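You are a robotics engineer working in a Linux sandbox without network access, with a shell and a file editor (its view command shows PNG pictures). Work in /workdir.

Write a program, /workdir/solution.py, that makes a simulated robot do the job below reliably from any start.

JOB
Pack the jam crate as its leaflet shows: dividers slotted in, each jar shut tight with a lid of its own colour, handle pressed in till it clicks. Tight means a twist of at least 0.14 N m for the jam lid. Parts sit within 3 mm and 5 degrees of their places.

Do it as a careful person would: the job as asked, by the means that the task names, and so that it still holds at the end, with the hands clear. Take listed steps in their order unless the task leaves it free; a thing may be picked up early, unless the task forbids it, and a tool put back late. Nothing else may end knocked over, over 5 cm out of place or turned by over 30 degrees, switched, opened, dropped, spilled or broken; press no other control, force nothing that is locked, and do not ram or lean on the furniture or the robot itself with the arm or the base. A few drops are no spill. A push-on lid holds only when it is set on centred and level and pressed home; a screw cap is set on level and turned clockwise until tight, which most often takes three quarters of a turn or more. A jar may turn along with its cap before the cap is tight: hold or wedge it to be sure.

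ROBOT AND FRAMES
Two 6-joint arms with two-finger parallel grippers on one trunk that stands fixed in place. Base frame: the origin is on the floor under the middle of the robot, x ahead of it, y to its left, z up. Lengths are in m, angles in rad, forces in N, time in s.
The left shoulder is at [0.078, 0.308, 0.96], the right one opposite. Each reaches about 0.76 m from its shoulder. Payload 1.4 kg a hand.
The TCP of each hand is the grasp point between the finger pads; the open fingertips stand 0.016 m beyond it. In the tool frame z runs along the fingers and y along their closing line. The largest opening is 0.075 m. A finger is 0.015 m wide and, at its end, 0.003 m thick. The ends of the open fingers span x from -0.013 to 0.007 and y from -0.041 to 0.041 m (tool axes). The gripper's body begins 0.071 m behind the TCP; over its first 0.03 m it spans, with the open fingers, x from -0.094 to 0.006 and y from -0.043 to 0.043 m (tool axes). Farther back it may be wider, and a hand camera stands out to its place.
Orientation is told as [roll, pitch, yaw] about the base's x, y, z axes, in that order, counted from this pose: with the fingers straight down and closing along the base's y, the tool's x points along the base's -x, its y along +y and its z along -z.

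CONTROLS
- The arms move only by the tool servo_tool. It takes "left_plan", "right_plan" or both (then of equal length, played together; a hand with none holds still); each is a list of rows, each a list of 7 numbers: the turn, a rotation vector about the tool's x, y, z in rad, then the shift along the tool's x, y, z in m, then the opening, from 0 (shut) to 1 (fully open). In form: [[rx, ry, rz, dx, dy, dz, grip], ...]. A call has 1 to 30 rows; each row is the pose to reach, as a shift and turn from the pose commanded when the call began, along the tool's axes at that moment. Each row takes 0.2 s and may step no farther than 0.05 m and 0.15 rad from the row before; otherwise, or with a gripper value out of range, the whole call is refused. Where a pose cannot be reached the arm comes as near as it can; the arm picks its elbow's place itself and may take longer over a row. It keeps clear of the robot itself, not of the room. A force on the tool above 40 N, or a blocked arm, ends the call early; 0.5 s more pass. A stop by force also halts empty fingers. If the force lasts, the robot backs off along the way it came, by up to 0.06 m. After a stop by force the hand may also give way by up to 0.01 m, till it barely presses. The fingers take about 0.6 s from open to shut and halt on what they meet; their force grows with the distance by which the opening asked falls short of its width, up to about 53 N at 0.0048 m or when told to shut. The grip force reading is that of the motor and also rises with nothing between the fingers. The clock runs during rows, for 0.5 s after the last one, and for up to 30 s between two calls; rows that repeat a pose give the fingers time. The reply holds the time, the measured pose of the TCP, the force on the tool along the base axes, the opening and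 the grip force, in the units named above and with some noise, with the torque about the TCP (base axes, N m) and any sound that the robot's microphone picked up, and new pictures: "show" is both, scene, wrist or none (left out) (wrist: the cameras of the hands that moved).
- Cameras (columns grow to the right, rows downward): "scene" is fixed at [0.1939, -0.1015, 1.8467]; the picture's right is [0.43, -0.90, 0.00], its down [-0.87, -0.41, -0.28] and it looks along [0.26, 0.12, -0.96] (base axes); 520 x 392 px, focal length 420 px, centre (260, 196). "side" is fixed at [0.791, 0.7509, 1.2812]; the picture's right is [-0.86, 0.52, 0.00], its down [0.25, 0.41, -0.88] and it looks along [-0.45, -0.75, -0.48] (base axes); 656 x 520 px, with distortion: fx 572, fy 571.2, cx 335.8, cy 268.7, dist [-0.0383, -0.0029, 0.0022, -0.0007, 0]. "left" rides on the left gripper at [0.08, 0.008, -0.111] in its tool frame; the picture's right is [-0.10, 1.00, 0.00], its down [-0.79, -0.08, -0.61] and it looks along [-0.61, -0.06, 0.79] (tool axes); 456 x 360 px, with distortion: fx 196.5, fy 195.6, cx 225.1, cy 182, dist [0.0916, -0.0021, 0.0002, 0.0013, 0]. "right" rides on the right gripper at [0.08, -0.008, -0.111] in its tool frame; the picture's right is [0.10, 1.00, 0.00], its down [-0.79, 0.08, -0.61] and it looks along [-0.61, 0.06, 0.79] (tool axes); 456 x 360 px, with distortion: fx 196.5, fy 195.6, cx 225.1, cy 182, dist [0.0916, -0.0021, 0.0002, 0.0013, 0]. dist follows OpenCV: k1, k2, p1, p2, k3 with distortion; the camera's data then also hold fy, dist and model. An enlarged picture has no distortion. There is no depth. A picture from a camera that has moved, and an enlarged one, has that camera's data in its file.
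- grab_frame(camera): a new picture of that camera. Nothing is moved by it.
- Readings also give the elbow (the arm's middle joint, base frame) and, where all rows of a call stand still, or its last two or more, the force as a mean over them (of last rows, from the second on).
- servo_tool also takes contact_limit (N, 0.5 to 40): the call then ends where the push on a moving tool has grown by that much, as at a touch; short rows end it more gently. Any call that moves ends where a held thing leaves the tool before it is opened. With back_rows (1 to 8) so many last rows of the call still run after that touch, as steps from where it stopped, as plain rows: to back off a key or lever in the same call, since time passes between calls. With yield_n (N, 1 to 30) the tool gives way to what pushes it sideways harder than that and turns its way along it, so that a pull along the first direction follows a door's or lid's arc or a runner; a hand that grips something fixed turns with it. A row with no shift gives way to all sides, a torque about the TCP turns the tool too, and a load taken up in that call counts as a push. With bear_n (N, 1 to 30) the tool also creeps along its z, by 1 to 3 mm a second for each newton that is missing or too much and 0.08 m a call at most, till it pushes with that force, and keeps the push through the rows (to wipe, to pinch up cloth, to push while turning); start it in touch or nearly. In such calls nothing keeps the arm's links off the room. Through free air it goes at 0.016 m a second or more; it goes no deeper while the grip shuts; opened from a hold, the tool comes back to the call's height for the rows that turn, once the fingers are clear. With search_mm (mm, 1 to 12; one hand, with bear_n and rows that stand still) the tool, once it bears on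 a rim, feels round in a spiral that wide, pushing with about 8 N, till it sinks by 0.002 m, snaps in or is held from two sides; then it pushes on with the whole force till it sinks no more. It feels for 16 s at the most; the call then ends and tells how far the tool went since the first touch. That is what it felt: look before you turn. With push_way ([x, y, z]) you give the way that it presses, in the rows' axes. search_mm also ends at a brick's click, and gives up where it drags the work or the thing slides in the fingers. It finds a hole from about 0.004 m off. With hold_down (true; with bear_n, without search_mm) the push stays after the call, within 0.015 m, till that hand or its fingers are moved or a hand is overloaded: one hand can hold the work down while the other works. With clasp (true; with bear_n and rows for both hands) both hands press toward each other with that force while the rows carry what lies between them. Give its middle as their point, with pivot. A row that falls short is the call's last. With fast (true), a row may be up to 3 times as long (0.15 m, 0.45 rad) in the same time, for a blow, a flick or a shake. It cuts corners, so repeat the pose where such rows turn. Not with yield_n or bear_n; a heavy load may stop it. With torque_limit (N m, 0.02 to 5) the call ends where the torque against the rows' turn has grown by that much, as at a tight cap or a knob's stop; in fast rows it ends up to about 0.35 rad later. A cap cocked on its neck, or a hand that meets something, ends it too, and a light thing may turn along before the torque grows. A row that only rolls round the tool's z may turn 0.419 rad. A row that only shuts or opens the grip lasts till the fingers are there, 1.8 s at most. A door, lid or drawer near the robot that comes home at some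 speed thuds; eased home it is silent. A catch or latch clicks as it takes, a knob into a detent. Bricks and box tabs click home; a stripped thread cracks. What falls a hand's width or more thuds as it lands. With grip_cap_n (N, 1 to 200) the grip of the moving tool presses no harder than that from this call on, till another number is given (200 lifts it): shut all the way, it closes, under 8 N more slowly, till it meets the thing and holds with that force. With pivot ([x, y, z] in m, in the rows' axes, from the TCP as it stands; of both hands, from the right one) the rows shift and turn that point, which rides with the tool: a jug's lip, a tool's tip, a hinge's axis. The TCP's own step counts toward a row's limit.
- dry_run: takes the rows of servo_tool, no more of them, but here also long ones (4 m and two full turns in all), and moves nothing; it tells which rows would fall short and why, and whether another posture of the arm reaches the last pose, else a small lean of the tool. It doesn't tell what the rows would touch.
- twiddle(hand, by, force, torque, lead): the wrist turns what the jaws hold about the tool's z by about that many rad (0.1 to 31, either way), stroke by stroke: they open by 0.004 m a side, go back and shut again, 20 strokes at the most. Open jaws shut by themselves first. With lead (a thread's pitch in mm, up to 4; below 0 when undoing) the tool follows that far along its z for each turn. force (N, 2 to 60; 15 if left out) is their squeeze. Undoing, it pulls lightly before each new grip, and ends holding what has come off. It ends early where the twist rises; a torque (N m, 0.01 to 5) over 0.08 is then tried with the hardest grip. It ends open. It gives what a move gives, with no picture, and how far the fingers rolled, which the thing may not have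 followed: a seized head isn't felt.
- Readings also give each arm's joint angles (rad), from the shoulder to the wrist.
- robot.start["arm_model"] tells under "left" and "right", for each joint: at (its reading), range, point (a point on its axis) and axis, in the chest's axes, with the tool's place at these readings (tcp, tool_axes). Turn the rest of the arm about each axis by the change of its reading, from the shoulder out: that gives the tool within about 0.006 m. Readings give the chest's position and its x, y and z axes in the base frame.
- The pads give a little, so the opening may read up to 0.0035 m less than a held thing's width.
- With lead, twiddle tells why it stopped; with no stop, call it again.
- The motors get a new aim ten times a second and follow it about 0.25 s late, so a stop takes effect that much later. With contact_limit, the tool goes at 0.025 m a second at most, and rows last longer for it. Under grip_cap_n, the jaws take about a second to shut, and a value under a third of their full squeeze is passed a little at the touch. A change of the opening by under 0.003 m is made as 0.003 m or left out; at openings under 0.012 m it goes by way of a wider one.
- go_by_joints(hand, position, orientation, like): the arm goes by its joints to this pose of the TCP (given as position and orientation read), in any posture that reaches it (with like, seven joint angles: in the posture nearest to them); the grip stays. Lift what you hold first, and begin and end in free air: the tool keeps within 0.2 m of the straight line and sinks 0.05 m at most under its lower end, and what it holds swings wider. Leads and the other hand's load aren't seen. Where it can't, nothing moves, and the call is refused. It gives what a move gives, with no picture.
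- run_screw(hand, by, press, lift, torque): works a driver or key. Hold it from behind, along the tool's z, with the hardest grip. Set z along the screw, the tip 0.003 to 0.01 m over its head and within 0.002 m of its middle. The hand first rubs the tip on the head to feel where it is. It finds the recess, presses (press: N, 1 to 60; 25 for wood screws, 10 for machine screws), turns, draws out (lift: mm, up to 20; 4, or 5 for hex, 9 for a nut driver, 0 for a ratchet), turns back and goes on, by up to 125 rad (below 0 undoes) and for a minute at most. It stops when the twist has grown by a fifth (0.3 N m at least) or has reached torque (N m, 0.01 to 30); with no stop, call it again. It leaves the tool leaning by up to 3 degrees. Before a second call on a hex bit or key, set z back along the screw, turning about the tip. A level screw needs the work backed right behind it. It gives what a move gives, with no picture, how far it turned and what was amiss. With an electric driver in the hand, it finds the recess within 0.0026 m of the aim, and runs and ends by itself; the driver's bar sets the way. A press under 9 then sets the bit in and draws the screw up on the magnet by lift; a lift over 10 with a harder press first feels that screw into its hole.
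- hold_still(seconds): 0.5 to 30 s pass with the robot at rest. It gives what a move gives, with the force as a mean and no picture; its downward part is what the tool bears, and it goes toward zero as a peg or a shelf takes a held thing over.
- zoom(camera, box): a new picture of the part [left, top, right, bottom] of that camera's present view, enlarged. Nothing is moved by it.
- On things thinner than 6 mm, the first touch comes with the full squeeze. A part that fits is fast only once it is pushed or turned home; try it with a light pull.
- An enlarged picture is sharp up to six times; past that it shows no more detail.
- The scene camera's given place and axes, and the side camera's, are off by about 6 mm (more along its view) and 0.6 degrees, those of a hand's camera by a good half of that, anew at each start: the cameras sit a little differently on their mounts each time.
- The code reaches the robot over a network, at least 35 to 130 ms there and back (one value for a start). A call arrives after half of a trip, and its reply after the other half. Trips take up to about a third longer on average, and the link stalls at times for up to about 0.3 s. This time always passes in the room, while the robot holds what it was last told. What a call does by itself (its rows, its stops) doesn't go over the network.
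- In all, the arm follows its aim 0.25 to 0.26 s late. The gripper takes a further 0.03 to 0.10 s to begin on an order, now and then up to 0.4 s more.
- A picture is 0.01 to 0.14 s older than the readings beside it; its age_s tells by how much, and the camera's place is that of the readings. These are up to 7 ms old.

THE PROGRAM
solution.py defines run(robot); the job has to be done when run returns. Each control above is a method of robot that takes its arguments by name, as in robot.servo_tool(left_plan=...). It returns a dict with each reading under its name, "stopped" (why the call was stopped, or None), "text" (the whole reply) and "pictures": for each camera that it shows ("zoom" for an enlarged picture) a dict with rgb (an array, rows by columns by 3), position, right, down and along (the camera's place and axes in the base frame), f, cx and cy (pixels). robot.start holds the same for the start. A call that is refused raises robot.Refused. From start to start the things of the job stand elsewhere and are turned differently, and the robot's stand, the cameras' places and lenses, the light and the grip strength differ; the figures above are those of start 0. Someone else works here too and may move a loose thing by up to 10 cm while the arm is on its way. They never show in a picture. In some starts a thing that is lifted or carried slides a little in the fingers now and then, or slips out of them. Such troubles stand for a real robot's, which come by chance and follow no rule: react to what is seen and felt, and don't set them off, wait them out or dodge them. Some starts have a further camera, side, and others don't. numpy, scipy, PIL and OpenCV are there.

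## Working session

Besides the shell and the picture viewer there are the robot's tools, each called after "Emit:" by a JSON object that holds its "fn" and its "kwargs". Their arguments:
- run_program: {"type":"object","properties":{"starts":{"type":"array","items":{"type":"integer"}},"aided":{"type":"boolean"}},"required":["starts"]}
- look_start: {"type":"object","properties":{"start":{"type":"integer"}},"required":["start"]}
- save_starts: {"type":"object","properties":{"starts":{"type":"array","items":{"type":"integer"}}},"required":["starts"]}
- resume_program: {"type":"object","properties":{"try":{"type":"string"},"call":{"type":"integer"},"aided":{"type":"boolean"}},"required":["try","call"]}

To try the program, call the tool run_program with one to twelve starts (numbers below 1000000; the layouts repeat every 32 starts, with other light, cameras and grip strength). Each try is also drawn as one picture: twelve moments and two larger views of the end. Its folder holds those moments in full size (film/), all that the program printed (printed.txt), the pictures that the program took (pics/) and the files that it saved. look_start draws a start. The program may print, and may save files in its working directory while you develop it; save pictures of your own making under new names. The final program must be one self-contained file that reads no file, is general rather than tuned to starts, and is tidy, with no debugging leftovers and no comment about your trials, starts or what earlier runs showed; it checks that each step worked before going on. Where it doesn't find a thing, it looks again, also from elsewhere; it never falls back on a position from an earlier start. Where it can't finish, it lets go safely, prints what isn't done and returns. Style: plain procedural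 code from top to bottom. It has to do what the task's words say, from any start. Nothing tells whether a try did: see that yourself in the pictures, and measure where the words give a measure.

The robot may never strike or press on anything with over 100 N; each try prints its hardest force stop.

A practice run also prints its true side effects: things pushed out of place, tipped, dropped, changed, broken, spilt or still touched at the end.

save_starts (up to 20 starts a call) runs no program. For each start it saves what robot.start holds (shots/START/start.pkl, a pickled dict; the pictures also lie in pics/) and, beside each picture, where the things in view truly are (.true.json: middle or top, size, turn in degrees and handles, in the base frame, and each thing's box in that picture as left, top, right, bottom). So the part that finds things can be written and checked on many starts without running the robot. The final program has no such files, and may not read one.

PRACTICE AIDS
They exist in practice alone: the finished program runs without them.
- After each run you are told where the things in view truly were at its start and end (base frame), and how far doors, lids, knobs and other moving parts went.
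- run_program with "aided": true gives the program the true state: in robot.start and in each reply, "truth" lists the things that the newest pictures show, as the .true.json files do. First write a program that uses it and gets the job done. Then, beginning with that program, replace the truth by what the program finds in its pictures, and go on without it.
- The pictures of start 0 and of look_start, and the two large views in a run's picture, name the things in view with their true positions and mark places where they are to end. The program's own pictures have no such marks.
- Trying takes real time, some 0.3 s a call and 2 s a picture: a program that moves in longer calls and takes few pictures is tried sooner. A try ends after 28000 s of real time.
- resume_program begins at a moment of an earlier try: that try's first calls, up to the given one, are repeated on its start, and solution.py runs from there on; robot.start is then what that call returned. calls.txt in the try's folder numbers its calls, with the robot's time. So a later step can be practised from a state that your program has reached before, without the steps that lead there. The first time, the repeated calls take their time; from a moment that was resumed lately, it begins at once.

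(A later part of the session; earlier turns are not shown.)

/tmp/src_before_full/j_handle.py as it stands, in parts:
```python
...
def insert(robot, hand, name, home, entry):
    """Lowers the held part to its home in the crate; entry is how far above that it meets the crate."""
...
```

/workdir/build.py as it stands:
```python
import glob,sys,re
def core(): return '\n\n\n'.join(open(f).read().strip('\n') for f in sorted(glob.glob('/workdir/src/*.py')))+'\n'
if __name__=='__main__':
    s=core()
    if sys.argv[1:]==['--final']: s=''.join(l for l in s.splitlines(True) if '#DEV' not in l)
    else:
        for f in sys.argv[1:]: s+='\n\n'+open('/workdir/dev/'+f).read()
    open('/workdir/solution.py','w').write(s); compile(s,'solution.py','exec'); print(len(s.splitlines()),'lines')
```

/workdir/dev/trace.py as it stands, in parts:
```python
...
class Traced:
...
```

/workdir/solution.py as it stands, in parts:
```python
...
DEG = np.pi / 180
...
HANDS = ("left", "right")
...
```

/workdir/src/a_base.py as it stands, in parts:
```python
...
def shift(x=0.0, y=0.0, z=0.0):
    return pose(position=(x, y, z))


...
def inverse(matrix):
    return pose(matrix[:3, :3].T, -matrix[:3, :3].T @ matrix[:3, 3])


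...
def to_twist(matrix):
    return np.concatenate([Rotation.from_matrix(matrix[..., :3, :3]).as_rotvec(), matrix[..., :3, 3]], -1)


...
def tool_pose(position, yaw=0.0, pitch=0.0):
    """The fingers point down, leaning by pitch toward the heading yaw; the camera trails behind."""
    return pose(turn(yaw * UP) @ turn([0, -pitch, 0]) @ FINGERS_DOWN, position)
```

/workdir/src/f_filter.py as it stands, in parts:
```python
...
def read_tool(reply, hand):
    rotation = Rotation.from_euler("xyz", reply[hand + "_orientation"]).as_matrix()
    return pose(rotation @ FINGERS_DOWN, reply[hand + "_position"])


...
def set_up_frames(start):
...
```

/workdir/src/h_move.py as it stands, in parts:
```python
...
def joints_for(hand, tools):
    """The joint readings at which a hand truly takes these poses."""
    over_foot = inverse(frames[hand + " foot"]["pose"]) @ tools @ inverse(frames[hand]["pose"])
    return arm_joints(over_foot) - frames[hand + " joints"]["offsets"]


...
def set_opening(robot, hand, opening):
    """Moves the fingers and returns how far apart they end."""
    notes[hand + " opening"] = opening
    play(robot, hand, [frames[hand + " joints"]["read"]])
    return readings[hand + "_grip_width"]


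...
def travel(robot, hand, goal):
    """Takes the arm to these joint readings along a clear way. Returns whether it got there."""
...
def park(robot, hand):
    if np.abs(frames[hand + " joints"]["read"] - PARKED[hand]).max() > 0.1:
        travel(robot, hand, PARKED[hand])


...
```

Emit:
{"fn": "run_program", "kwargs": {"starts": [16,17,18,19,20,21,22,23,24,25,26,27]}}

```text
start 16: the program ran to its end; ended at 1160 s after 1248 calls; force stops 0; side effects: none; picture: runs/035_start16/film.png
truly, at the start (base frame, m): jam crate middle [0.59, -0.083, 0.76], turned -106.0 degrees; short divider middle [0.562, -0.265, 0.763], turned 0.0 degrees; short divider middle [0.562, -0.305, 0.763], turned 0.0 degrees; long divider middle [0.562, -0.345, 0.763], turned 0.0 degrees; strawberry jam jar middle [0.543, 0.149, 0.773], turned -117.0 degrees; strawberry jam jar middle [0.625, 0.203, 0.773], turned 1.0 degrees; apricot jam jar middle [0.459, 0.133, 0.773], turned -51.0 degrees; apricot jam jar middle [0.653, 0.1, 0.773], turned 176.0 degrees; damson jam jar middle [0.361, 0.091, 0.773], turned 90.0 degrees; damson jam jar middle [0.446, 0.222, 0.773], turned 61.0 degrees; jam lid middle [0.45, -0.108, 0.747], turned -169.0 degrees; jam lid middle [0.41, -0.357, 0.747], turned -84.0 degrees; jam lid middle [0.448, 0.01, 0.747], turned -14.0 degrees; jam lid middle [0.375, -0.151, 0.747], turned 45.0 degrees; jam lid middle [0.411, -0.239, 0.747], turned 9.0 degrees; jam lid middle [0.355, -0.058, 0.747], turned -111.0 degrees
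truly, at the end (base frame, m): jam crate middle [0.494, -0.123, 0.76], turned -112.0 degrees; short divider middle [0.504, -0.097, 0.762], turned -22.0 degrees; short divider middle [0.483, -0.149, 0.762], turned -22.0 degrees; long divider middle [0.493, -0.123, 0.762], turned 68.0 degrees; strawberry jam jar middle [0.542, -0.08, 0.778], turned -112.0 degrees; strawberry jam jar middle [0.487, -0.06, 0.778], turned -112.0 degrees; apricot jam jar middle [0.521, -0.133, 0.778], turned -112.0 degrees; apricot jam jar middle [0.467, -0.113, 0.778], turned 67.0 degrees; damson jam jar middle [0.5, -0.185, 0.778], turned 68.0 degrees; damson jam jar middle [0.447, -0.165, 0.778], turned 68.0 degrees; jam lid middle [0.542, -0.08, 0.808], turned -63.0 degrees; jam lid middle [0.487, -0.06, 0.808], turned 52.0 degrees; jam lid middle [0.467, -0.113, 0.808], turned 159.0 degrees; jam lid middle [0.521, -0.133, 0.808], turned -171.0 degrees; jam lid middle [0.5, -0.185, 0.808], turned -130.0 degrees; jam lid middle [0.447, -0.165, 0.808], turned -14.0 degrees
The crate is packed.

start 17: the program ran to its end; ended at 1203 s after 1185 calls; force stops 0; side effects: none; picture: runs/035_start17/film.png
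truly, at the start (base frame, m): jam crate middle [0.47, 0.004, 0.76], turned -92.0 degrees; short divider middle [0.463, -0.147, 0.763], turned 4.0 degrees; short divider middle [0.466, -0.186, 0.763], turned 4.0 degrees; long divider middle [0.468, -0.226, 0.763], turned 4.0 degrees; strawberry jam jar middle [0.295, 0.114, 0.773], turned -78.0 degrees; strawberry jam jar middle [0.549, 0.269, 0.773], turned 160.0 degrees; apricot jam jar middle [0.417, 0.194, 0.773], turned -88.0 degrees; apricot jam jar middle [0.327, 0.321, 0.773], turned 168.0 degrees; damson jam jar middle [0.341, 0.239, 0.773], turned -18.0 degrees; damson jam jar middle [0.458, 0.287, 0.773], turned 51.0 degrees; jam lid middle [0.534, 0.169, 0.747], turned -122.0 degrees; jam lid middle [0.294, -0.256, 0.747], turned 122.0 degrees; jam lid middle [0.29, -0.017, 0.747], turned 93.0 degrees; jam lid middle [0.349, -0.042, 0.747], turned -175.0 degrees; jam lid middle [0.287, -0.178, 0.747], turned -138.0 degrees; jam lid middle [0.362, 0.107, 0.747], turned -2.0 degrees
truly, at the end (base frame, m): jam crate middle [0.456, -0.009, 0.76], turned -94.0 degrees; short divider middle [0.458, 0.019, 0.762], turned -4.0 degrees; short divider middle [0.454, -0.038, 0.762], turned -4.0 degrees; long divider middle [0.456, -0.009, 0.762], turned 86.0 degrees; strawberry jam jar middle [0.489, 0.046, 0.778], turned 86.0 degrees; strawberry jam jar middle [0.431, 0.049, 0.778], turned -94.0 degrees; apricot jam jar middle [0.484, -0.01, 0.778], turned -94.0 degrees; apricot jam jar middle [0.429, -0.008, 0.778], turned -94.0 degrees; damson jam jar middle [0.425, -0.064, 0.778], turned -94.0 degrees; damson jam jar middle [0.48, -0.066, 0.778], turned -94.0 degrees; jam lid middle [0.431, 0.049,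 0.808], turned -51.0 degrees; jam lid middle [0.489, 0.046, 0.808], turned 6.0 degrees; jam lid middle [0.484, -0.01, 0.808], turned -166.0 degrees; jam lid middle [0.429, -0.008, 0.808], turned 39.0 degrees; jam lid middle [0.425, -0.064, 0.808], turned -60.0 degrees; jam lid middle [0.48, -0.066, 0.808], turned 101.0 degrees
The crate is packed.

start 18: the program ran to its end; ended at 1138 s after 1173 calls; force stops 0; side effects: none; picture: runs/035_start18/film.png
truly, at the start (base frame, m): jam crate middle [0.448, 0.008, 0.76], turned -85.0 degrees; short divider middle [0.467, -0.149, 0.763], turned 1.0 degrees; short divider middle [0.467, -0.189, 0.763], turned 1.0 degrees; long divider middle [0.468, -0.229, 0.763], turned 1.0 degrees; strawberry jam jar middle [0.428, 0.281, 0.773], turned -31.0 degrees; strawberry jam jar middle [0.557, 0.213, 0.773], turned -109.0 degrees; apricot jam jar middle [0.458, 0.199, 0.773], turned 82.0 degrees; apricot jam jar middle [0.296, 0.304, 0.773], turned -10.0 degrees; damson jam jar middle [0.603, -0.045, 0.773], turned 122.0 degrees; damson jam jar middle [0.538, 0.31, 0.773], turned -31.0 degrees; jam lid middle [0.287, -0.033, 0.747], turned -90.0 degrees; jam lid middle [0.279, -0.25, 0.747], turned -152.0 degrees; jam lid middle [0.344, 0.165, 0.747], turned -79.0 degrees; jam lid middle [0.286, -0.096, 0.747], turned -65.0 degrees; jam lid middle [0.279, -0.17, 0.747], turned -152.0 degrees; jam lid middle [0.334, 0.091, 0.747], turned 164.0 degrees
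truly, at the end (base frame, m): jam crate middle [0.451, 0.009, 0.76], turned -86.0 degrees; short divider middle [0.45, 0.037, 0.762], turned 4.0 degrees; short divider middle [0.453, -0.02, 0.762], turned 3.0 degrees; long divider middle [0.452, 0.009, 0.762], turned 94.0 degrees; strawberry jam jar middle [0.477, 0.066, 0.778], turned 94.0 degrees; strawberry jam jar middle [0.42, 0.063, 0.778], turned -87.0 degrees; apricot jam jar middle [0.479, 0.011, 0.778], turned 93.0 degrees; apricot jam jar middle [0.423, 0.008, 0.778], turned -86.0 degrees; damson jam jar middle [0.425, -0.049, 0.778], turned 93.0 degrees; damson jam jar middle [0.484, -0.045, 0.778], turned -87.0 degrees; jam lid middle [0.477, 0.066, 0.808], turned 115.0 degrees; jam lid middle [0.42, 0.063, 0.808], turned -73.0 degrees; jam lid middle [0.479, 0.011, 0.808], turned -31.0 degrees; jam lid middle [0.423, 0.008, 0.808], turned 81.0 degrees; jam lid middle [0.425, -0.049, 0.808], turned 37.0 degrees; jam lid middle [0.484, -0.045, 0.808], turned -134.0 degrees
The crate is packed.

start 19: the program ran to its end; ended at 1152 s after 1228 calls; force stops 0; side effects: none; picture: runs/035_start19/film.png
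truly, at the start (base frame, m): jam crate middle [0.515, 0.02, 0.76], turned -90.0 degrees; short divider middle [0.523, -0.156, 0.763], turned 5.0 degrees; short divider middle [0.526, -0.196, 0.763], turned 5.0 degrees; long divider middle [0.529, -0.236, 0.763], turned 5.0 degrees; strawberry jam jar middle [0.386, 0.148, 0.773], turned 153.0 degrees; strawberry jam jar middle [0.582, 0.289, 0.773], turned -101.0 degrees; apricot jam jar middle [0.477, 0.179, 0.773], turned 154.0 degrees; apricot jam jar middle [0.379, 0.246, 0.773], turned 22.0 degrees; damson jam jar middle [0.552, 0.207, 0.773], turned -179.0 degrees; damson jam jar middle [0.467, 0.312, 0.773], turned 60.0 degrees; jam lid middle [0.415, -0.064, 0.747], turned -175.0 degrees; jam lid middle [0.326, 0.031, 0.747], turned 104.0 degrees; jam lid middle [0.632, -0.03, 0.747], turned 149.0 degrees; jam lid middle [0.321, -0.079, 0.747], turned 65.0 degrees; jam lid middle [0.332, -0.22, 0.747], turned -21.0 degrees; jam lid middle [0.404, 0.027, 0.747], turned -86.0 degrees
truly, at the end (base frame, m): jam crate middle [0.447, -0.001, 0.76], turned -91.0 degrees; short divider middle [0.447, 0.027, 0.762], turned -1.0 degrees; short divider middle [0.446, -0.03, 0.762], turned -1.0 degrees; long divider middle [0.446, -0.001, 0.762], turned 89.0 degrees; strawberry jam jar middle [0.476, 0.054, 0.778], turned -91.0 degrees; strawberry jam jar middle [0.419, 0.056, 0.778], turned -91.0 degrees; apricot jam jar middle [0.476, -0.002, 0.778], turned 89.0 degrees; apricot jam jar middle [0.419, -0.001, 0.778], turned -91.0 degrees; damson jam jar middle [0.474, -0.059, 0.778], turned 88.0 degrees; damson jam jar middle [0.418, -0.057, 0.778], turned -91.0 degrees; jam lid middle [0.419, 0.056, 0.808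], turned -3.0 degrees; jam lid middle [0.476, 0.054, 0.808], turned -55.0 degrees; jam lid middle [0.476, -0.002, 0.808], turned -70.0 degrees; jam lid middle [0.419, -0.001, 0.808], turned -176.0 degrees; jam lid middle [0.474, -0.059, 0.808], turned 113.0 degrees; jam lid middle [0.418, -0.057, 0.808], turned -4.0 degrees
The crate is packed.

start 20: the program ran to its end; ended at 1069 s after 1131 calls; force stops 0; side effects: none; picture: runs/035_start20/film.png
truly, at the start (base frame, m): jam crate middle [0.503, -0.09, 0.76], turned -95.0 degrees; short divider middle [0.46, -0.255, 0.763], turned -1.0 degrees; short divider middle [0.459, -0.295, 0.763], turned -1.0 degrees; long divider middle [0.458, -0.335, 0.763], turned -1.0 degrees; strawberry jam jar middle [0.31, 0.08, 0.773], turned -83.0 degrees; strawberry jam jar middle [0.557, 0.15, 0.773], turned -107.0 degrees; apricot jam jar middle [0.461, 0.14, 0.773], turned 78.0 degrees; apricot jam jar middle [0.379, 0.151, 0.773], turned 175.0 degrees; damson jam jar middle [0.546, 0.065, 0.773], turned 178.0 degrees; damson jam jar middle [0.471, 0.223, 0.773], turned 11.0 degrees; jam lid middle [0.366, -0.158, 0.747], turned 99.0 degrees; jam lid middle [0.317, -0.344, 0.747], turned -2.0 degrees; jam lid middle [0.385, 0.017, 0.747], turned 67.0 degrees; jam lid middle [0.288, -0.199, 0.747], turned -18.0 degrees; jam lid middle [0.248, -0.275, 0.747], turned 33.0 degrees; jam lid middle [0.325, -0.072, 0.747], turned -30.0 degrees
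truly, at the end (base frame, m): jam crate middle [0.473, -0.104, 0.76], turned -101.0 degrees; short divider middle [0.478, -0.076, 0.762], turned -11.0 degrees; short divider middle [0.467, -0.131, 0.762], turned -11.0 degrees; long divider middle [0.472, -0.104, 0.762], turned 79.0 degrees; strawberry jam jar middle [0.511, -0.053, 0.778], turned -102.0 degrees; strawberry jam jar middle [0.456, -0.044, 0.778], turned -101.0 degrees; apricot jam jar middle [0.445, -0.099, 0.778], turned 79.0 degrees; apricot jam jar middle [0.501, -0.109, 0.778], turned 78.0 degrees; damson jam jar middle [0.491, -0.164, 0.778], turned 78.0 degrees; damson jam jar middle [0.435, -0.154, 0.778], turned -101.0 degrees; jam lid middle [0.511, -0.053, 0.808], turned -121.0 degrees; jam lid middle [0.456, -0.044, 0.808], turned 48.0 degrees; jam lid middle [0.501, -0.109, 0.808], turned 176.0 degrees; jam lid middle [0.445, -0.099, 0.808], turned -6.0 degrees; jam lid middle [0.491, -0.164, 0.808], turned 88.0 degrees; jam lid middle [0.435, -0.154, 0.808], turned 86.0 degrees
The crate is packed.

start 21: the program ran to its end; ended at 1240 s after 1271 calls; force stops 0; side effects: none; picture: runs/035_start21/film.png
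truly, at the start (base frame, m): jam crate middle [0.499, 0.011, 0.76], turned -90.0 degrees; short divider middle [0.469, -0.147, 0.763], turned 8.0 degrees; short divider middle [0.475, -0.187, 0.763], turned 8.0 degrees; long divider middle [0.481, -0.227, 0.763], turned 8.0 degrees; strawberry jam jar middle [0.435, 0.199, 0.773], turned 15.0 degrees; strawberry jam jar middle [0.555, 0.276, 0.773], turned -24.0 degrees; apricot jam jar middle [0.342, 0.117, 0.773], turned 165.0 degrees; apricot jam jar middle [0.307, 0.257, 0.773], turned -152.0 degrees; damson jam jar middle [0.545, 0.193, 0.773], turned -160.0 degrees; damson jam jar middle [0.431, 0.306, 0.773], turned 139.0 degrees; jam lid middle [0.384, -0.031, 0.747], turned -96.0 degrees; jam lid middle [0.3, -0.254, 0.747], turned 123.0 degrees; jam lid middle [0.262, 0.179, 0.747], turned -135.0 degrees; jam lid middle [0.299, -0.058, 0.747], turned 1.0 degrees; jam lid middle [0.301, -0.136, 0.747], turned 3.0 degrees; jam lid middle [0.358, 0.043, 0.747], turned 69.0 degrees
truly, at the end (base frame, m): jam crate middle [0.456, -0.005, 0.76], turned -94.0 degrees; short divider middle [0.457, 0.023, 0.762], turned -4.0 degrees; short divider middle [0.454, -0.033, 0.762], turned -4.0 degrees; long divider middle [0.456, -0.005, 0.762], turned 86.0 degrees; strawberry jam jar middle [0.487, 0.049, 0.778], turned -93.0 degrees; strawberry jam jar middle [0.431, 0.053, 0.778], turned -94.0 degrees; apricot jam jar middle [0.483, -0.006, 0.778], turned 86.0 degrees; apricot jam jar middle [0.427, -0.002, 0.778], turned -94.0 degrees; damson jam jar middle [0.424, -0.058, 0.778], turned 86.0 degrees; damson jam jar middle [0.481, -0.063, 0.778], turned 86.0 degrees; jam lid middle [0.431, 0.053, 0.808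], turned 139.0 degrees; jam lid middle [0.487, 0.049, 0.808], turned 37.0 degrees; jam lid middle [0.483, -0.006, 0.808], turned -118.0 degrees; jam lid middle [0.427, -0.002, 0.808], turned 154.0 degrees; jam lid middle [0.481, -0.063, 0.808], turned 96.0 degrees; jam lid middle [0.424, -0.058, 0.808], turned 132.0 degrees
The crate is packed.

start 22: the program ran to its end; ended at 1185 s after 1194 calls; force stops 0; side effects: none; picture: runs/035_start22/film.png
truly, at the start (base frame, m): jam crate middle [0.546, 0.004, 0.76], turned -88.0 degrees; short divider middle [0.491, -0.153, 0.763], turned 1.0 degrees; short divider middle [0.492, -0.193, 0.763], turned 1.0 degrees; long divider middle [0.492, -0.233, 0.763], turned 1.0 degrees; strawberry jam jar middle [0.385, 0.065, 0.773], turned 38.0 degrees; strawberry jam jar middle [0.546, 0.273, 0.773], turned 34.0 degrees; apricot jam jar middle [0.447, 0.181, 0.773], turned -81.0 degrees; apricot jam jar middle [0.4, 0.293, 0.773], turned -65.0 degrees; damson jam jar middle [0.58, 0.166, 0.773], turned -103.0 degrees; damson jam jar middle [0.314, 0.325, 0.773], turned -98.0 degrees; jam lid middle [0.317, -0.05, 0.747], turned -36.0 degrees; jam lid middle [0.338, -0.256, 0.747], turned -49.0 degrees; jam lid middle [0.317, 0.16, 0.747], turned 87.0 degrees; jam lid middle [0.406, -0.015, 0.747], turned -83.0 degrees; jam lid middle [0.332, -0.184, 0.747], turned 158.0 degrees; jam lid middle [0.311, 0.072, 0.747], turned 13.0 degrees
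truly, at the end (base frame, m): jam crate middle [0.45, -0.013, 0.76], turned -91.0 degrees; short divider middle [0.451, 0.014, 0.762], turned -1.0 degrees; short divider middle [0.45, -0.042, 0.762], turned -1.0 degrees; long divider middle [0.451, -0.014, 0.762], turned 89.0 degrees; strawberry jam jar middle [0.422, 0.044, 0.778], turned -91.0 degrees; strawberry jam jar middle [0.479, 0.042, 0.778], turned -91.0 degrees; apricot jam jar middle [0.479, -0.013, 0.778], turned -91.0 degrees; apricot jam jar middle [0.422, -0.013, 0.778], turned -91.0 degrees; damson jam jar middle [0.477, -0.071, 0.778], turned -91.0 degrees; damson jam jar middle [0.421, -0.07, 0.778], turned 88.0 degrees; jam lid middle [0.479, 0.042, 0.808], turned 21.0 degrees; jam lid middle [0.422, 0.044, 0.808], turned 84.0 degrees; jam lid middle [0.422, -0.013, 0.808], turned 131.0 degrees; jam lid middle [0.479, -0.013, 0.808], turned 104.0 degrees; jam lid middle [0.477, -0.071, 0.808], turned -105.0 degrees; jam lid middle [0.421, -0.07, 0.808], turned 87.0 degrees
The crate is packed.

start 23: the program ran to its end; ended at 1776 s after 1931 calls; force stops 0; side effects: none; picture: runs/035_start23/film.png
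truly, at the start (base frame, m): jam crate middle [0.515, -0.03, 0.76], turned -90.0 degrees; short divider middle [0.525, -0.181, 0.763], turned 0.0 degrees; short divider middle [0.525, -0.221, 0.763], turned 0.0 degrees; long divider middle [0.525, -0.261, 0.763], turned 0.0 degrees; strawberry jam jar middle [0.354, 0.158, 0.773], turned -97.0 degrees; strawberry jam jar middle [0.631, -0.107, 0.773], turned 90.0 degrees; apricot jam jar middle [0.571, 0.134, 0.773], turned -154.0 degrees; apricot jam jar middle [0.439, 0.233, 0.773], turned -168.0 degrees; damson jam jar middle [0.579, 0.226, 0.773], turned -51.0 degrees; damson jam jar middle [0.486, 0.137, 0.773], turned 135.0 degrees; jam lid middle [0.394, 0.08, 0.747], turned 151.0 degrees; jam lid middle [0.319, -0.178, 0.747], turned 4.0 degrees; jam lid middle [0.325, 0.27, 0.747], turned -45.0 degrees; jam lid middle [0.362, -0.026, 0.747], turned -141.0 degrees; jam lid middle [0.373, -0.269, 0.747], turned 105.0 degrees; jam lid middle [0.308, 0.064, 0.747], turned -11.0 degrees
truly, at the end (base frame, m): jam crate middle [0.47, -0.05, 0.76], turned -92.0 degrees; short divider middle [0.471, -0.022, 0.762], turned -2.0 degrees; short divider middle [0.469, -0.079, 0.762], turned -2.0 degrees; long divider middle [0.47, -0.05, 0.762], turned 88.0 degrees; strawberry jam jar middle [0.5, 0.006, 0.778], turned -93.0 degrees; strawberry jam jar middle [0.444, 0.006, 0.778], turned 88.0 degrees; apricot jam jar middle [0.443, -0.049, 0.778], turned -92.0 degrees; apricot jam jar middle [0.499, -0.051, 0.778], turned 88.0 degrees; damson jam jar middle [0.441, -0.106, 0.778], turned 88.0 degrees; damson jam jar middle [0.498, -0.107, 0.778], turned 88.0 degrees; jam lid middle [0.444, 0.006, 0.808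], turned -106.0 degrees; jam lid middle [0.5, 0.006, 0.808], turned -157.0 degrees; jam lid middle [0.499, -0.051, 0.808], turned -40.0 degrees; jam lid middle [0.443, -0.049, 0.808], turned -68.0 degrees; jam lid middle [0.498, -0.107, 0.808], turned 179.0 degrees; jam lid middle [0.441, -0.106, 0.808], turned 99.0 degrees
The crate is packed.

start 24: the program ran to its end; ended at 1239 s after 1238 calls; force stops 0; side effects: none; picture: runs/035_start24/film.png
truly, at the start (base frame, m): jam crate middle [0.486, 0.023, 0.76], turned -77.0 degrees; short divider middle [0.462, -0.155, 0.763], turned 4.0 degrees; short divider middle [0.465, -0.195, 0.763], turned 4.0 degrees; long divider middle [0.467, -0.235, 0.763], turned 4.0 degrees; strawberry jam jar middle [0.354, 0.168, 0.773], turned -89.0 degrees; strawberry jam jar middle [0.517, 0.291, 0.773], turned -117.0 degrees; apricot jam jar middle [0.449, 0.197, 0.773], turned -100.0 degrees; apricot jam jar middle [0.383, 0.287, 0.773], turned 56.0 degrees; damson jam jar middle [0.553, 0.198, 0.773], turned -78.0 degrees; damson jam jar middle [0.372, 0.364, 0.773], turned -1.0 degrees; jam lid middle [0.341, -0.037, 0.747], turned 10.0 degrees; jam lid middle [0.28, -0.234, 0.747], turned -71.0 degrees; jam lid middle [0.284, 0.172, 0.747], turned 175.0 degrees; jam lid middle [0.307, -0.124, 0.747], turned -4.0 degrees; jam lid middle [0.293, 0.106, 0.747], turned -1.0 degrees; jam lid middle [0.297, 0.036, 0.747], turned -125.0 degrees
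truly, at the end (base frame, m): jam crate middle [0.437, -0.004, 0.76], turned -78.0 degrees; short divider middle [0.431, 0.023, 0.762], turned 12.0 degrees; short divider middle [0.442, -0.032, 0.762], turned 12.0 degrees; long divider middle [0.437, -0.004, 0.762], turned 102.0 degrees; strawberry jam jar middle [0.399, 0.045, 0.778], turned 102.0 degrees; strawberry jam jar middle [0.454, 0.058, 0.778], turned 102.0 degrees; apricot jam jar middle [0.465, 0.003, 0.778], turned 101.0 degrees; apricot jam jar middle [0.409, -0.01, 0.778], turned -78.0 degrees; damson jam jar middle [0.477, -0.052, 0.778], turned -78.0 degrees; damson jam jar middle [0.422, -0.065, 0.778], turned -78.0 degrees; jam lid middle [0.399, 0.045, 0.808], turned -113.0 degrees; jam lid middle [0.454, 0.058, 0.808], turned 46.0 degrees; jam lid middle [0.465, 0.003, 0.808], turned 148.0 degrees; jam lid middle [0.409, -0.01, 0.808], turned -158.0 degrees; jam lid middle [0.422, -0.065, 0.808], turned 108.0 degrees; jam lid middle [0.477, -0.052, 0.808], turned -31.0 degrees
The crate is packed.

start 25: the program ran to its end; ended at 1246 s after 1308 calls; force stops 0; side effects: none; picture: runs/035_start25/film.png
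truly, at the start (base frame, m): jam crate middle [0.58, -0.022, 0.76], turned -170.0 degrees; short divider middle [0.578, -0.182, 0.763], turned 0.0 degrees; short divider middle [0.578, -0.222, 0.763], turned 0.0 degrees; long divider middle [0.578, -0.262, 0.763], turned 0.0 degrees; strawberry jam jar middle [0.382, 0.062, 0.773], turned -80.0 degrees; strawberry jam jar middle [0.482, 0.299, 0.773], turned 79.0 degrees; apricot jam jar middle [0.53, 0.133, 0.773], turned -92.0 degrees; apricot jam jar middle [0.435, 0.22, 0.773], turned -86.0 degrees; damson jam jar middle [0.617, 0.156, 0.773], turned -159.0 degrees; damson jam jar middle [0.58, 0.252, 0.773], turned -65.0 degrees; jam lid middle [0.368, 0.198, 0.747], turned 117.0 degrees; jam lid middle [0.406, -0.318, 0.747], turned -103.0 degrees; jam lid middle [0.461, 0.128, 0.747], turned 88.0 degrees; jam lid middle [0.432, -0.133, 0.747], turned 89.0 degrees; jam lid middle [0.402, -0.218, 0.747], turned 106.0 degrees; jam lid middle [0.427, -0.075, 0.747], turned -6.0 degrees
truly, at the end (base frame, m): jam crate middle [0.449, -0.092, 0.76], turned -174.0 degrees; short divider middle [0.421, -0.095, 0.762], turned 96.0 degrees; short divider middle [0.477, -0.089, 0.762], turned 96.0 degrees; long divider middle [0.449, -0.092, 0.762], turned 6.0 degrees; strawberry jam jar middle [0.397, -0.128, 0.778], turned -174.0 degrees; strawberry jam jar middle [0.39, -0.071, 0.778], turned 6.0 degrees; apricot jam jar middle [0.446, -0.065, 0.778], turned -174.0 degrees; apricot jam jar middle [0.453, -0.12, 0.778], turned -175.0 degrees; damson jam jar middle [0.51, -0.114, 0.778], turned -174.0 degrees; damson jam jar middle [0.502, -0.057, 0.778], turned -175.0 degrees; jam lid middle [0.397, -0.128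, 0.808], turned -177.0 degrees; jam lid middle [0.39, -0.071, 0.808], turned 151.0 degrees; jam lid middle [0.453, -0.12, 0.808], turned -146.0 degrees; jam lid middle [0.446, -0.065, 0.808], turned -25.0 degrees; jam lid middle [0.51, -0.114, 0.808], turned -106.0 degrees; jam lid middle [0.502, -0.057, 0.808], turned -135.0 degrees
The crate is packed.

start 26: the program ran to its end; ended at 801 s after 860 calls; force stops 0; side effects: none; picture: runs/035_start26/film.png
truly, at the start (base frame, m): jam crate middle [0.404, -0.09, 0.76], turned -89.0 degrees; short divider middle [0.404, -0.245, 0.763], turned -4.0 degrees; short divider middle [0.401, -0.285, 0.763], turned -4.0 degrees; long divider middle [0.398, -0.325, 0.763], turned -4.0 degrees; strawberry jam jar middle [0.289, 0.0, 0.773], turned -104.0 degrees; strawberry jam jar middle [0.462, 0.095, 0.773], turned -61.0 degrees; apricot jam jar middle [0.371, 0.072, 0.773], turned 124.0 degrees; apricot jam jar middle [0.284, 0.112, 0.773], turned 165.0 degrees; damson jam jar middle [0.522, -0.023, 0.773], turned 180.0 degrees; damson jam jar middle [0.405, 0.203, 0.773], turned 105.0 degrees; jam lid middle [0.279, -0.113, 0.747], turned 73.0 degrees; jam lid middle [0.224, -0.301, 0.747], turned 99.0 degrees; jam lid middle [0.226, 0.19, 0.747], turned 29.0 degrees; jam lid middle [0.517, -0.166, 0.747], turned -143.0 degrees; jam lid middle [0.231, -0.191, 0.747], turned 0.0 degrees; jam lid middle [0.206, 0.098, 0.747], turned -104.0 degrees
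truly, at the end (base frame, m): jam crate middle [0.404, -0.089, 0.76], turned -90.0 degrees; short divider middle [0.404, -0.06, 0.762], turned 0.0 degrees; short divider middle [0.404, -0.118, 0.762], turned 0.0 degrees; long divider middle [0.405, -0.089, 0.762], turned 90.0 degrees; strawberry jam jar middle [0.432, -0.031, 0.778], turned -90.0 degrees; strawberry jam jar middle [0.376, -0.032, 0.778], turned -90.0 degrees; apricot jam jar middle [0.376, -0.089, 0.778], turned 89.0 degrees; apricot jam jar middle [0.433, -0.089, 0.778], turned -88.0 degrees; damson jam jar middle [0.433, -0.145, 0.778], turned -90.0 degrees; damson jam jar middle [0.377, -0.145, 0.778], turned 90.0 degrees; jam lid middle [0.432, -0.031, 0.808], turned 169.0 degrees; jam lid middle [0.224, -0.301, 0.747], turned 99.0 degrees; jam lid middle [0.226, 0.19, 0.747], turned 29.0 degrees; jam lid middle [0.376, -0.089, 0.808], turned 36.0 degrees; jam lid middle [0.433, -0.145, 0.808], turned 60.0 degrees; jam lid middle [0.206, 0.098, 0.747], turned -104.0 degrees
Not done: lid red 2, lid orange 1, lid purple 2, handle

start 27: the program ran to its end; ended at 1223 s after 1267 calls; force stops 0; side effects: none; picture: runs/035_start27/film.png
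truly, at the start (base frame, m): jam crate middle [0.565, -0.08, 0.76], turned -90.0 degrees; short divider middle [0.555, -0.224, 0.763], turned -1.0 degrees; short divider middle [0.555, -0.264, 0.763], turned -1.0 degrees; long divider middle [0.554, -0.304, 0.763], turned -1.0 degrees; strawberry jam jar middle [0.438, 0.093, 0.773], turned -161.0 degrees; strawberry jam jar middle [0.656, 0.15, 0.773], turned -151.0 degrees; apricot jam jar middle [0.548, 0.115, 0.773], turned -6.0 degrees; apricot jam jar middle [0.425, 0.189, 0.773], turned -100.0 degrees; damson jam jar middle [0.644, 0.07, 0.773], turned 105.0 degrees; damson jam jar middle [0.567, 0.219, 0.773], turned -53.0 degrees; jam lid middle [0.381, -0.202, 0.747], turned -95.0 degrees; jam lid middle [0.377, -0.38, 0.747], turned -39.0 degrees; jam lid middle [0.369, -0.023, 0.747], turned 115.0 degrees; jam lid middle [0.673, -0.078, 0.747], turned -153.0 degrees; jam lid middle [0.402, -0.309, 0.747], turned -17.0 degrees; jam lid middle [0.434, -0.136, 0.747], turned -113.0 degrees
truly, at the end (base frame, m): jam crate middle [0.467, -0.075, 0.76], turned -95.0 degrees; short divider middle [0.469, -0.046, 0.762], turned -5.0 degrees; short divider middle [0.464, -0.103, 0.762], turned -5.0 degrees; long divider middle [0.467, -0.075, 0.762], turned 85.0 degrees; strawberry jam jar middle [0.5, -0.02, 0.778], turned 85.0 degrees; strawberry jam jar middle [0.445, -0.017, 0.778], turned -95.0 degrees; apricot jam jar middle [0.44, -0.072, 0.778], turned -96.0 degrees; apricot jam jar middle [0.496, -0.076, 0.778], turned -96.0 degrees; damson jam jar middle [0.435, -0.129, 0.778], turned 85.0 degrees; damson jam jar middle [0.491, -0.133, 0.778], turned 84.0 degrees; jam lid middle [0.445,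 -0.017, 0.808], turned 125.0 degrees; jam lid middle [0.5, -0.02, 0.808], turned 100.0 degrees; jam lid middle [0.44, -0.072, 0.808], turned 169.0 degrees; jam lid middle [0.496, -0.076, 0.808], turned -1.0 degrees; jam lid middle [0.435, -0.129, 0.808], turned 77.0 degrees; jam lid middle [0.491, -0.133, 0.808], turned 63.0 degrees
The crate is packed.
```

View /workdir/runs/035_start26/film.png

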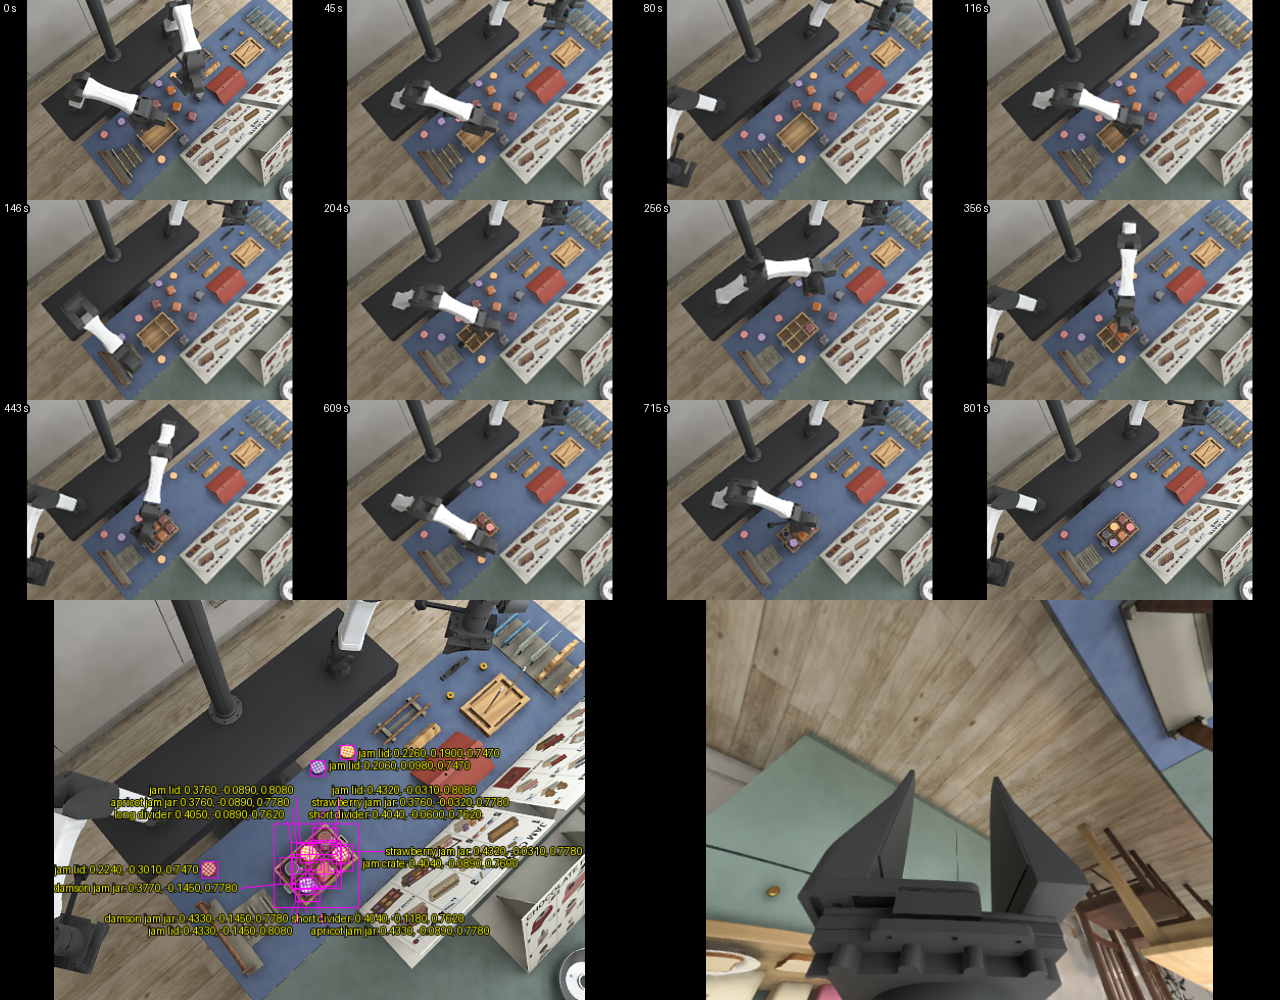

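```bash
cd /workdir; tail -40 runs/035_start26/calls.txt | cut -c1-150; cat dev/trace.py; cat lay.py | head -40; ls shots | tr '\n' ' '
```

```text
821 780.1 s zoom
822 780.4 s zoom
823 780.7 s zoom
824 781.0 s zoom
825 782.1 s zoom
826 782.8 s zoom
827 783.4 s zoom
828 783.7 s zoom
829 784.0 s zoom
830 784.3 s zoom
831 785.5 s zoom
832 786.1 s zoom
833 786.8 s zoom
834 787.1 s zoom
835 787.4 s zoom
836 787.7 s zoom
837 788.9 s zoom
838 789.5 s zoom
839 790.1 s zoom
840 790.3 s zoom
841 790.6 s zoom
842 790.9 s zoom
843 792.1 s zoom
844 792.8 s zoom
845 793.4 s zoom
846 793.7 s zoom
847 793.9 s zoom
848 794.2 s zoom
849 795.5 s zoom
850 796.1 s zoom
851 796.7 s zoom
852 797.0 s zoom
853 797.3 s zoom
854 797.6 s zoom
855 798.8 s zoom
856 799.4 s zoom
857 800.0 s zoom
858 800.3 s zoom
859 800.6 s zoom
860 800.9 s zoom
import pickle, os, time, sys, json
LOG = open('trace.txt', 'w'); NCALL = [0]; FITS = []
np.set_printoptions(precision=1, suppress=True, linewidth=200)
def say(*a):
    print('[%d %.0fs]' % (NCALL[0], readings.get('t', 0)), *a, file=LOG, flush=True)
def tw(T):
    t = to_twist(T); return np.r_[t[:3] / DEG, t[3:] / MM]
class Traced:
    def __init__(s, robot):
        s.robot = robot; s.start = robot.start; s.Refused = robot.Refused
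    def __getattr__(s, name):
        f = getattr(s.robot, name)
        def g(**k):
            r = f(**k); NCALL[0] += 1
            opts = {a: b for a, b in k.items() if not a.endswith('plan')}
            if r.get('truth'): notes['truth'] = {**notes.get('truth', {}), NCALL[0]: r['truth']}
            extra = [l for l in r['text'].splitlines() if not l.startswith(('left', 'right', 'chest', 't:', 'stops so far', 'truth'))] if name != 'zoom' and name != 'grab_frame' else []
            if name != 'zoom' and (opts or extra or r.get('stopped')):
                h = k.get('hand') or ('left' if 'left_plan' in k else 'right')
                say('   call', name, opts, 'F', r.get(h + '_wrist_force'), 'M', r.get(h + '_wrist_torque'), 'w', r.get(h + '_grip_width'), str(r.get('stopped'))[:75], [e[:200] for e in extra if not r.get('stopped') or r['stopped'][:30] not in e])
            return r
        return g
_fit_view, _fit_model = fit_view, fit_model
LAST = {}; DRY = {}
def fit_model(view, model, placed, cov, others):
    out = _fit_model(view, model, placed, cov, others)
    LAST.setdefault('first', (placed, cov)); LAST.update(placed=placed @ from_twist(out[0]), others=others, model=model, info=out[1])
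    return out
def fit_view(view, name, least):
    LAST.clear(); q = _fit_view(view, name, least)
    if least == np.inf or (q < least and DRY.get("n") == NCALL[0] and not DRY.get("wide")):
        DRY.update(n=NCALL[0], wide=least != np.inf, q=q); return q
    i, cue, w = visible_edges(view, LAST['model'], LAST['placed'], LAST['others'])
    im = cv2.resize(view['image'][:, :, ::-1].clip(0, 255).astype(np.uint8), None, fx=1.5, fy=1.5, interpolation=cv2.INTER_CUBIC)
    for u, c in zip(project(view, carry(LAST['placed'], LAST['model']['point'][i])), cue.any(1)):
        cv2.circle(im, (int(((u[0] + .5) * 1.5 - .5) * 16), int(((u[1] + .5) * 1.5 - .5) * 16)), 14, (0, 255, 0) if c else (255, 0, 255), -1, cv2.LINE_AA, 4)
    cv2.putText(im, '%d %s %.2f' % (NCALL[0], name, q), (4, 18), 0, .6, (0, 255, 255), 2)
    cv2.imwrite('raw%04d.jpg' % NCALL[0], view['image'][:, :, ::-1].clip(0, 255).astype(np.uint8), [cv2.IMWRITE_JPEG_QUALITY, 96])
    cv2.imwrite('fit%04d.jpg' % NCALL[0], im, [cv2.IMWRITE_JPEG_QUALITY, 80])
    d = inverse(LAST['first'][0]) @ LAST['placed']
    say('fit', view['camera'][:5], name, 'q %.2f' % q, 'n', len(i), 'moved', tw(d), 'other %.2f' % DRY['q'] if DRY.get('n') == NCALL[0] else '', '' if q >= least else 'REJECTED')
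    FITS.append(dict(n=NCALL[0], name=name, camera=view['camera'], q=q, placed=LAST['placed'], info=LAST['info'], first=LAST['first'], f=view['f'], centre=view['centre'], arms=view['arms'],
                     read={h: frames[h + ' joints']['read'] for h in HANDS}, width={h: readings[h + '_grip_width'] for h in HANDS}, parent=frames[name]['parent'],
                     others={o: place(o, view['camera']) for o in [*models, *HANDS] if o != name}, racked=list(notes['racked']), slotted=dict(notes['slotted'])))
    return q
def checkpoint():
    pickle.dump((frames, list(models), {k: v for k, v in notes.items()}, covariance, NCALL[0]), open('state%04d.pkl' % NCALL[0], 'wb')); say('checkpoint'); pickle.dump(FITS, open('fits.pkl', 'wb')) 
def restore(robot, path):
    f, m, n, c, k = pickle.load(open(path, 'rb')); frames.update(f); notes.update(n); notes['calibrated'] = True; notes.setdefault('failed', {h: [] for h in HANDS}); notes.setdefault('tints', {n: np.array(TINTS[colour_of(n)], float) for n in JARS + LIDS}); covariance[:] = 0; covariance[:len(c), :len(c)] = c; NCALL[0] = k
    for name in m: models[name] = build_model(name)
    for h in HANDS: frames[h + ' joints'].setdefault('trail', np.zeros(6))
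    if 'left_position' in robot.start: note(robot.start)
def snap(robot, camera, points, tag):
    p = take_view(robot, camera, np.array(points))
    if p is not None: cv2.imwrite('snap%04d_%s.jpg' % (NCALL[0], tag), p['image'][:, :, ::-1].clip(0, 255).astype(np.uint8))
import json,sys,glob,numpy as np,cv2
def things(s):
    out={}
    for f in glob.glob(f'shots/{s}/pics/*.true.json'):
        for t in json.load(open(f))['things']:
            out[(t['name'],tuple(t['centre']))]=t
    return list(out.values())
def plot(ts,title,S=520):
    im=np.full((300,500,3),235,np.uint8)
    P=lambda x,y:(int(250-(y+.04)*S),int(290-(x-.2)*S))
    for b in (.3,-.3):
        for r,c in ((.49,(150,150,150)),(.54,(200,200,200))): cv2.circle(im,P(.06,b),int(r*S),c,1)
    for t in ts:
        x,y,_=t['centre'];a=np.radians(t['yaw']);sx,sy=t['size'][:2]
        col={'str':(40,40,200),'apr':(0,140,255),'dam':(130,40,110)}.get(t['name'][:3],(60,100,140))
        if 'lid' in t['name']: cv2.circle(im,P(x,y),int(.02*S),(0,150,0),-1);continue
        pts=np.array([P(x+np.cos(a)*i*sx/2-np.sin(a)*j*sy/2,y+np.sin(a)*i*sx/2+np.cos(a)*j*sy/2) for i,j in((1,1),(1,-1),(-1,-1),(-1,1))])
        cv2.fillPoly(im,[pts],col)
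    cv2.putText(im,title,(5,18),0,.6,(0,0,0),2); return im
if __name__=='__main__':
    from mont import mont
    mont([plot(things(s),str(s)) for s in range(16)],'v/a.png',4,0.9)
0 1 10 100 101 102 103 104 105 106 107 108 109 11 110 111 12 128 129 13 130 131 132 133 134 135 136 137 138 139 14 140 141 142 143 15 160 161 162 163 164 165 166 167 168 169 170 171 172 173 174 175 192 193 194 195 196 197 198 199 2 3 4 5 6 65 66 68 7 71 8 9 96 97 98 99 
```

```bash
cd /workdir && cat > dev/e20.py <<'E'
def run(robot):
    robot = Traced(robot); set_up_frames(robot.start)
    out = open('dry.txt', 'w')
    for hand in HANDS: park(robot, hand)
    hand = 'right'
    travel(robot, hand, joints_for(hand, tool_pose((0.3, -0.2, 0.95), 0.3, 0)))
    set_opening(robot, hand, 0.054)
    def dry(T):
        now = read_tool(readings, hand)
        rows = np.insert(to_twist(inverse(now) @ np.array([shift(0.06, 0, 0.1) @ T, T])), 6, 0.72, axis=1)
        return robot.robot.dry_run(right_plan=rows.tolist())
    for pos, yaw, pitch in [((0.3, -0.1, 0.76), 40, 0), ((0.2, -0.1, 0.76), 40, 0), ((0.224, -0.3, 0.76), 0, 0), ((0.224, -0.3, 0.76), 0, -25), ((0.206, 0.098, 0.76), 70, 0), ((0.206, -0.1, 0.76), 0, -30)]:
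        r = dry(tool_pose(pos, yaw * DEG, pitch * DEG))
        print(pos, yaw, pitch, [k for k in r], r['text'][:700], file=out)
    for m in robot.start['arm_model']['right']: print(m, robot.start['arm_model']['right'][m] if isinstance(robot.start['arm_model']['right'], dict) else '', file=out)
E
python3 build.py trace.py e20.py
```

```text
2026 lines
```

Emit:
{"fn": "save_starts", "kwargs": {"starts": [16,17,18,19,20,21,22,23,24,25,26,27,58,90]}}

```text
shots/16: start.pkl, pics/000_scene.true.json, pics/000_right.true.json, pics/000_left.true.json, pics/000_side.true.json
shots/17: start.pkl, pics/000_scene.true.json, pics/000_right.true.json, pics/000_left.true.json, pics/000_side.true.json
shots/18: start.pkl, pics/000_scene.true.json, pics/000_right.true.json, pics/000_left.true.json, pics/000_side.true.json
shots/19: start.pkl, pics/000_scene.true.json, pics/000_right.true.json, pics/000_left.true.json, pics/000_side.true.json
shots/20: start.pkl, pics/000_scene.true.json, pics/000_right.true.json, pics/000_left.true.json, pics/000_side.true.json
shots/21: start.pkl, pics/000_scene.true.json, pics/000_right.true.json, pics/000_left.true.json, pics/000_side.true.json
shots/22: start.pkl, pics/000_scene.true.json, pics/000_right.true.json, pics/000_left.true.json, pics/000_side.true.json
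shots/23: start.pkl, pics/000_scene.true.json, pics/000_right.true.json, pics/000_left.true.json, pics/000_side.true.json
shots/24: start.pkl, pics/000_scene.true.json, pics/000_right.true.json, pics/000_left.true.json, pics/000_side.true.json
shots/25: start.pkl, pics/000_scene.true.json, pics/000_right.true.json, pics/000_left.true.json, pics/000_side.true.json
shots/26: start.pkl, pics/000_scene.true.json, pics/000_right.true.json, pics/000_left.true.json, pics/000_side.true.json
shots/27: start.pkl, pics/000_scene.true.json, pics/000_right.true.json, pics/000_left.true.json, pics/000_side.true.json
shots/58: start.pkl, pics/000_scene.true.json, pics/000_right.true.json, pics/000_left.true.json, pics/000_side.true.json
shots/90: start.pkl, pics/000_scene.true.json, pics/000_right.true.json, pics/000_left.true.json, pics/000_side.true.json
```

Emit:
{"fn": "run_program", "kwargs": {"starts": [26], "aided": true}}

```text
start 26: the program ran to its end; ended at 13 s after 10 calls; force stops 0; side effects: none; picture: runs/037_start26/film.png
truly, at the start (base frame, m): jam crate middle [0.404, -0.09, 0.76], turned -89.0 degrees; short divider middle [0.404, -0.245, 0.763], turned -4.0 degrees; short divider middle [0.401, -0.285, 0.763], turned -4.0 degrees; long divider middle [0.398, -0.325, 0.763], turned -4.0 degrees; strawberry jam jar middle [0.289, 0.0, 0.773], turned -104.0 degrees; strawberry jam jar middle [0.462, 0.095, 0.773], turned -61.0 degrees; apricot jam jar middle [0.371, 0.072, 0.773], turned 124.0 degrees; apricot jam jar middle [0.284, 0.112, 0.773], turned 165.0 degrees; damson jam jar middle [0.522, -0.023, 0.773], turned 180.0 degrees; damson jam jar middle [0.405, 0.203, 0.773], turned 105.0 degrees; jam lid middle [0.279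, -0.113, 0.747], turned 73.0 degrees; jam lid middle [0.224, -0.301, 0.747], turned 99.0 degrees; jam lid middle [0.226, 0.19, 0.747], turned 29.0 degrees; jam lid middle [0.517, -0.166, 0.747], turned -143.0 degrees; jam lid middle [0.231, -0.191, 0.747], turned 0.0 degrees; jam lid middle [0.206, 0.098, 0.747], turned -104.0 degrees
truly, at the end (base frame, m): jam crate middle [0.404, -0.09, 0.76], turned -89.0 degrees; short divider middle [0.404, -0.245, 0.763], turned -4.0 degrees; short divider middle [0.401, -0.285, 0.763], turned -4.0 degrees; long divider middle [0.398, -0.325, 0.763], turned -4.0 degrees; strawberry jam jar middle [0.289, 0.0, 0.773], turned -104.0 degrees; strawberry jam jar middle [0.462, 0.095, 0.773], turned -61.0 degrees; apricot jam jar middle [0.371, 0.072, 0.773], turned 124.0 degrees; apricot jam jar middle [0.284, 0.112, 0.773], turned 165.0 degrees; damson jam jar middle [0.522, -0.023, 0.773], turned 180.0 degrees; damson jam jar middle [0.405, 0.203, 0.773], turned 105.0 degrees; jam lid middle [0.279, -0.113, 0.747], turned 73.0 degrees; jam lid middle [0.224, -0.301, 0.747], turned 99.0 degrees; jam lid middle [0.226, 0.19, 0.747], turned 29.0 degrees; jam lid middle [0.517, -0.166, 0.747], turned -143.0 degrees; jam lid middle [0.231, -0.191, 0.747], turned 0.0 degrees; jam lid middle [0.206, 0.098, 0.747], turned -104.0 degrees
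```

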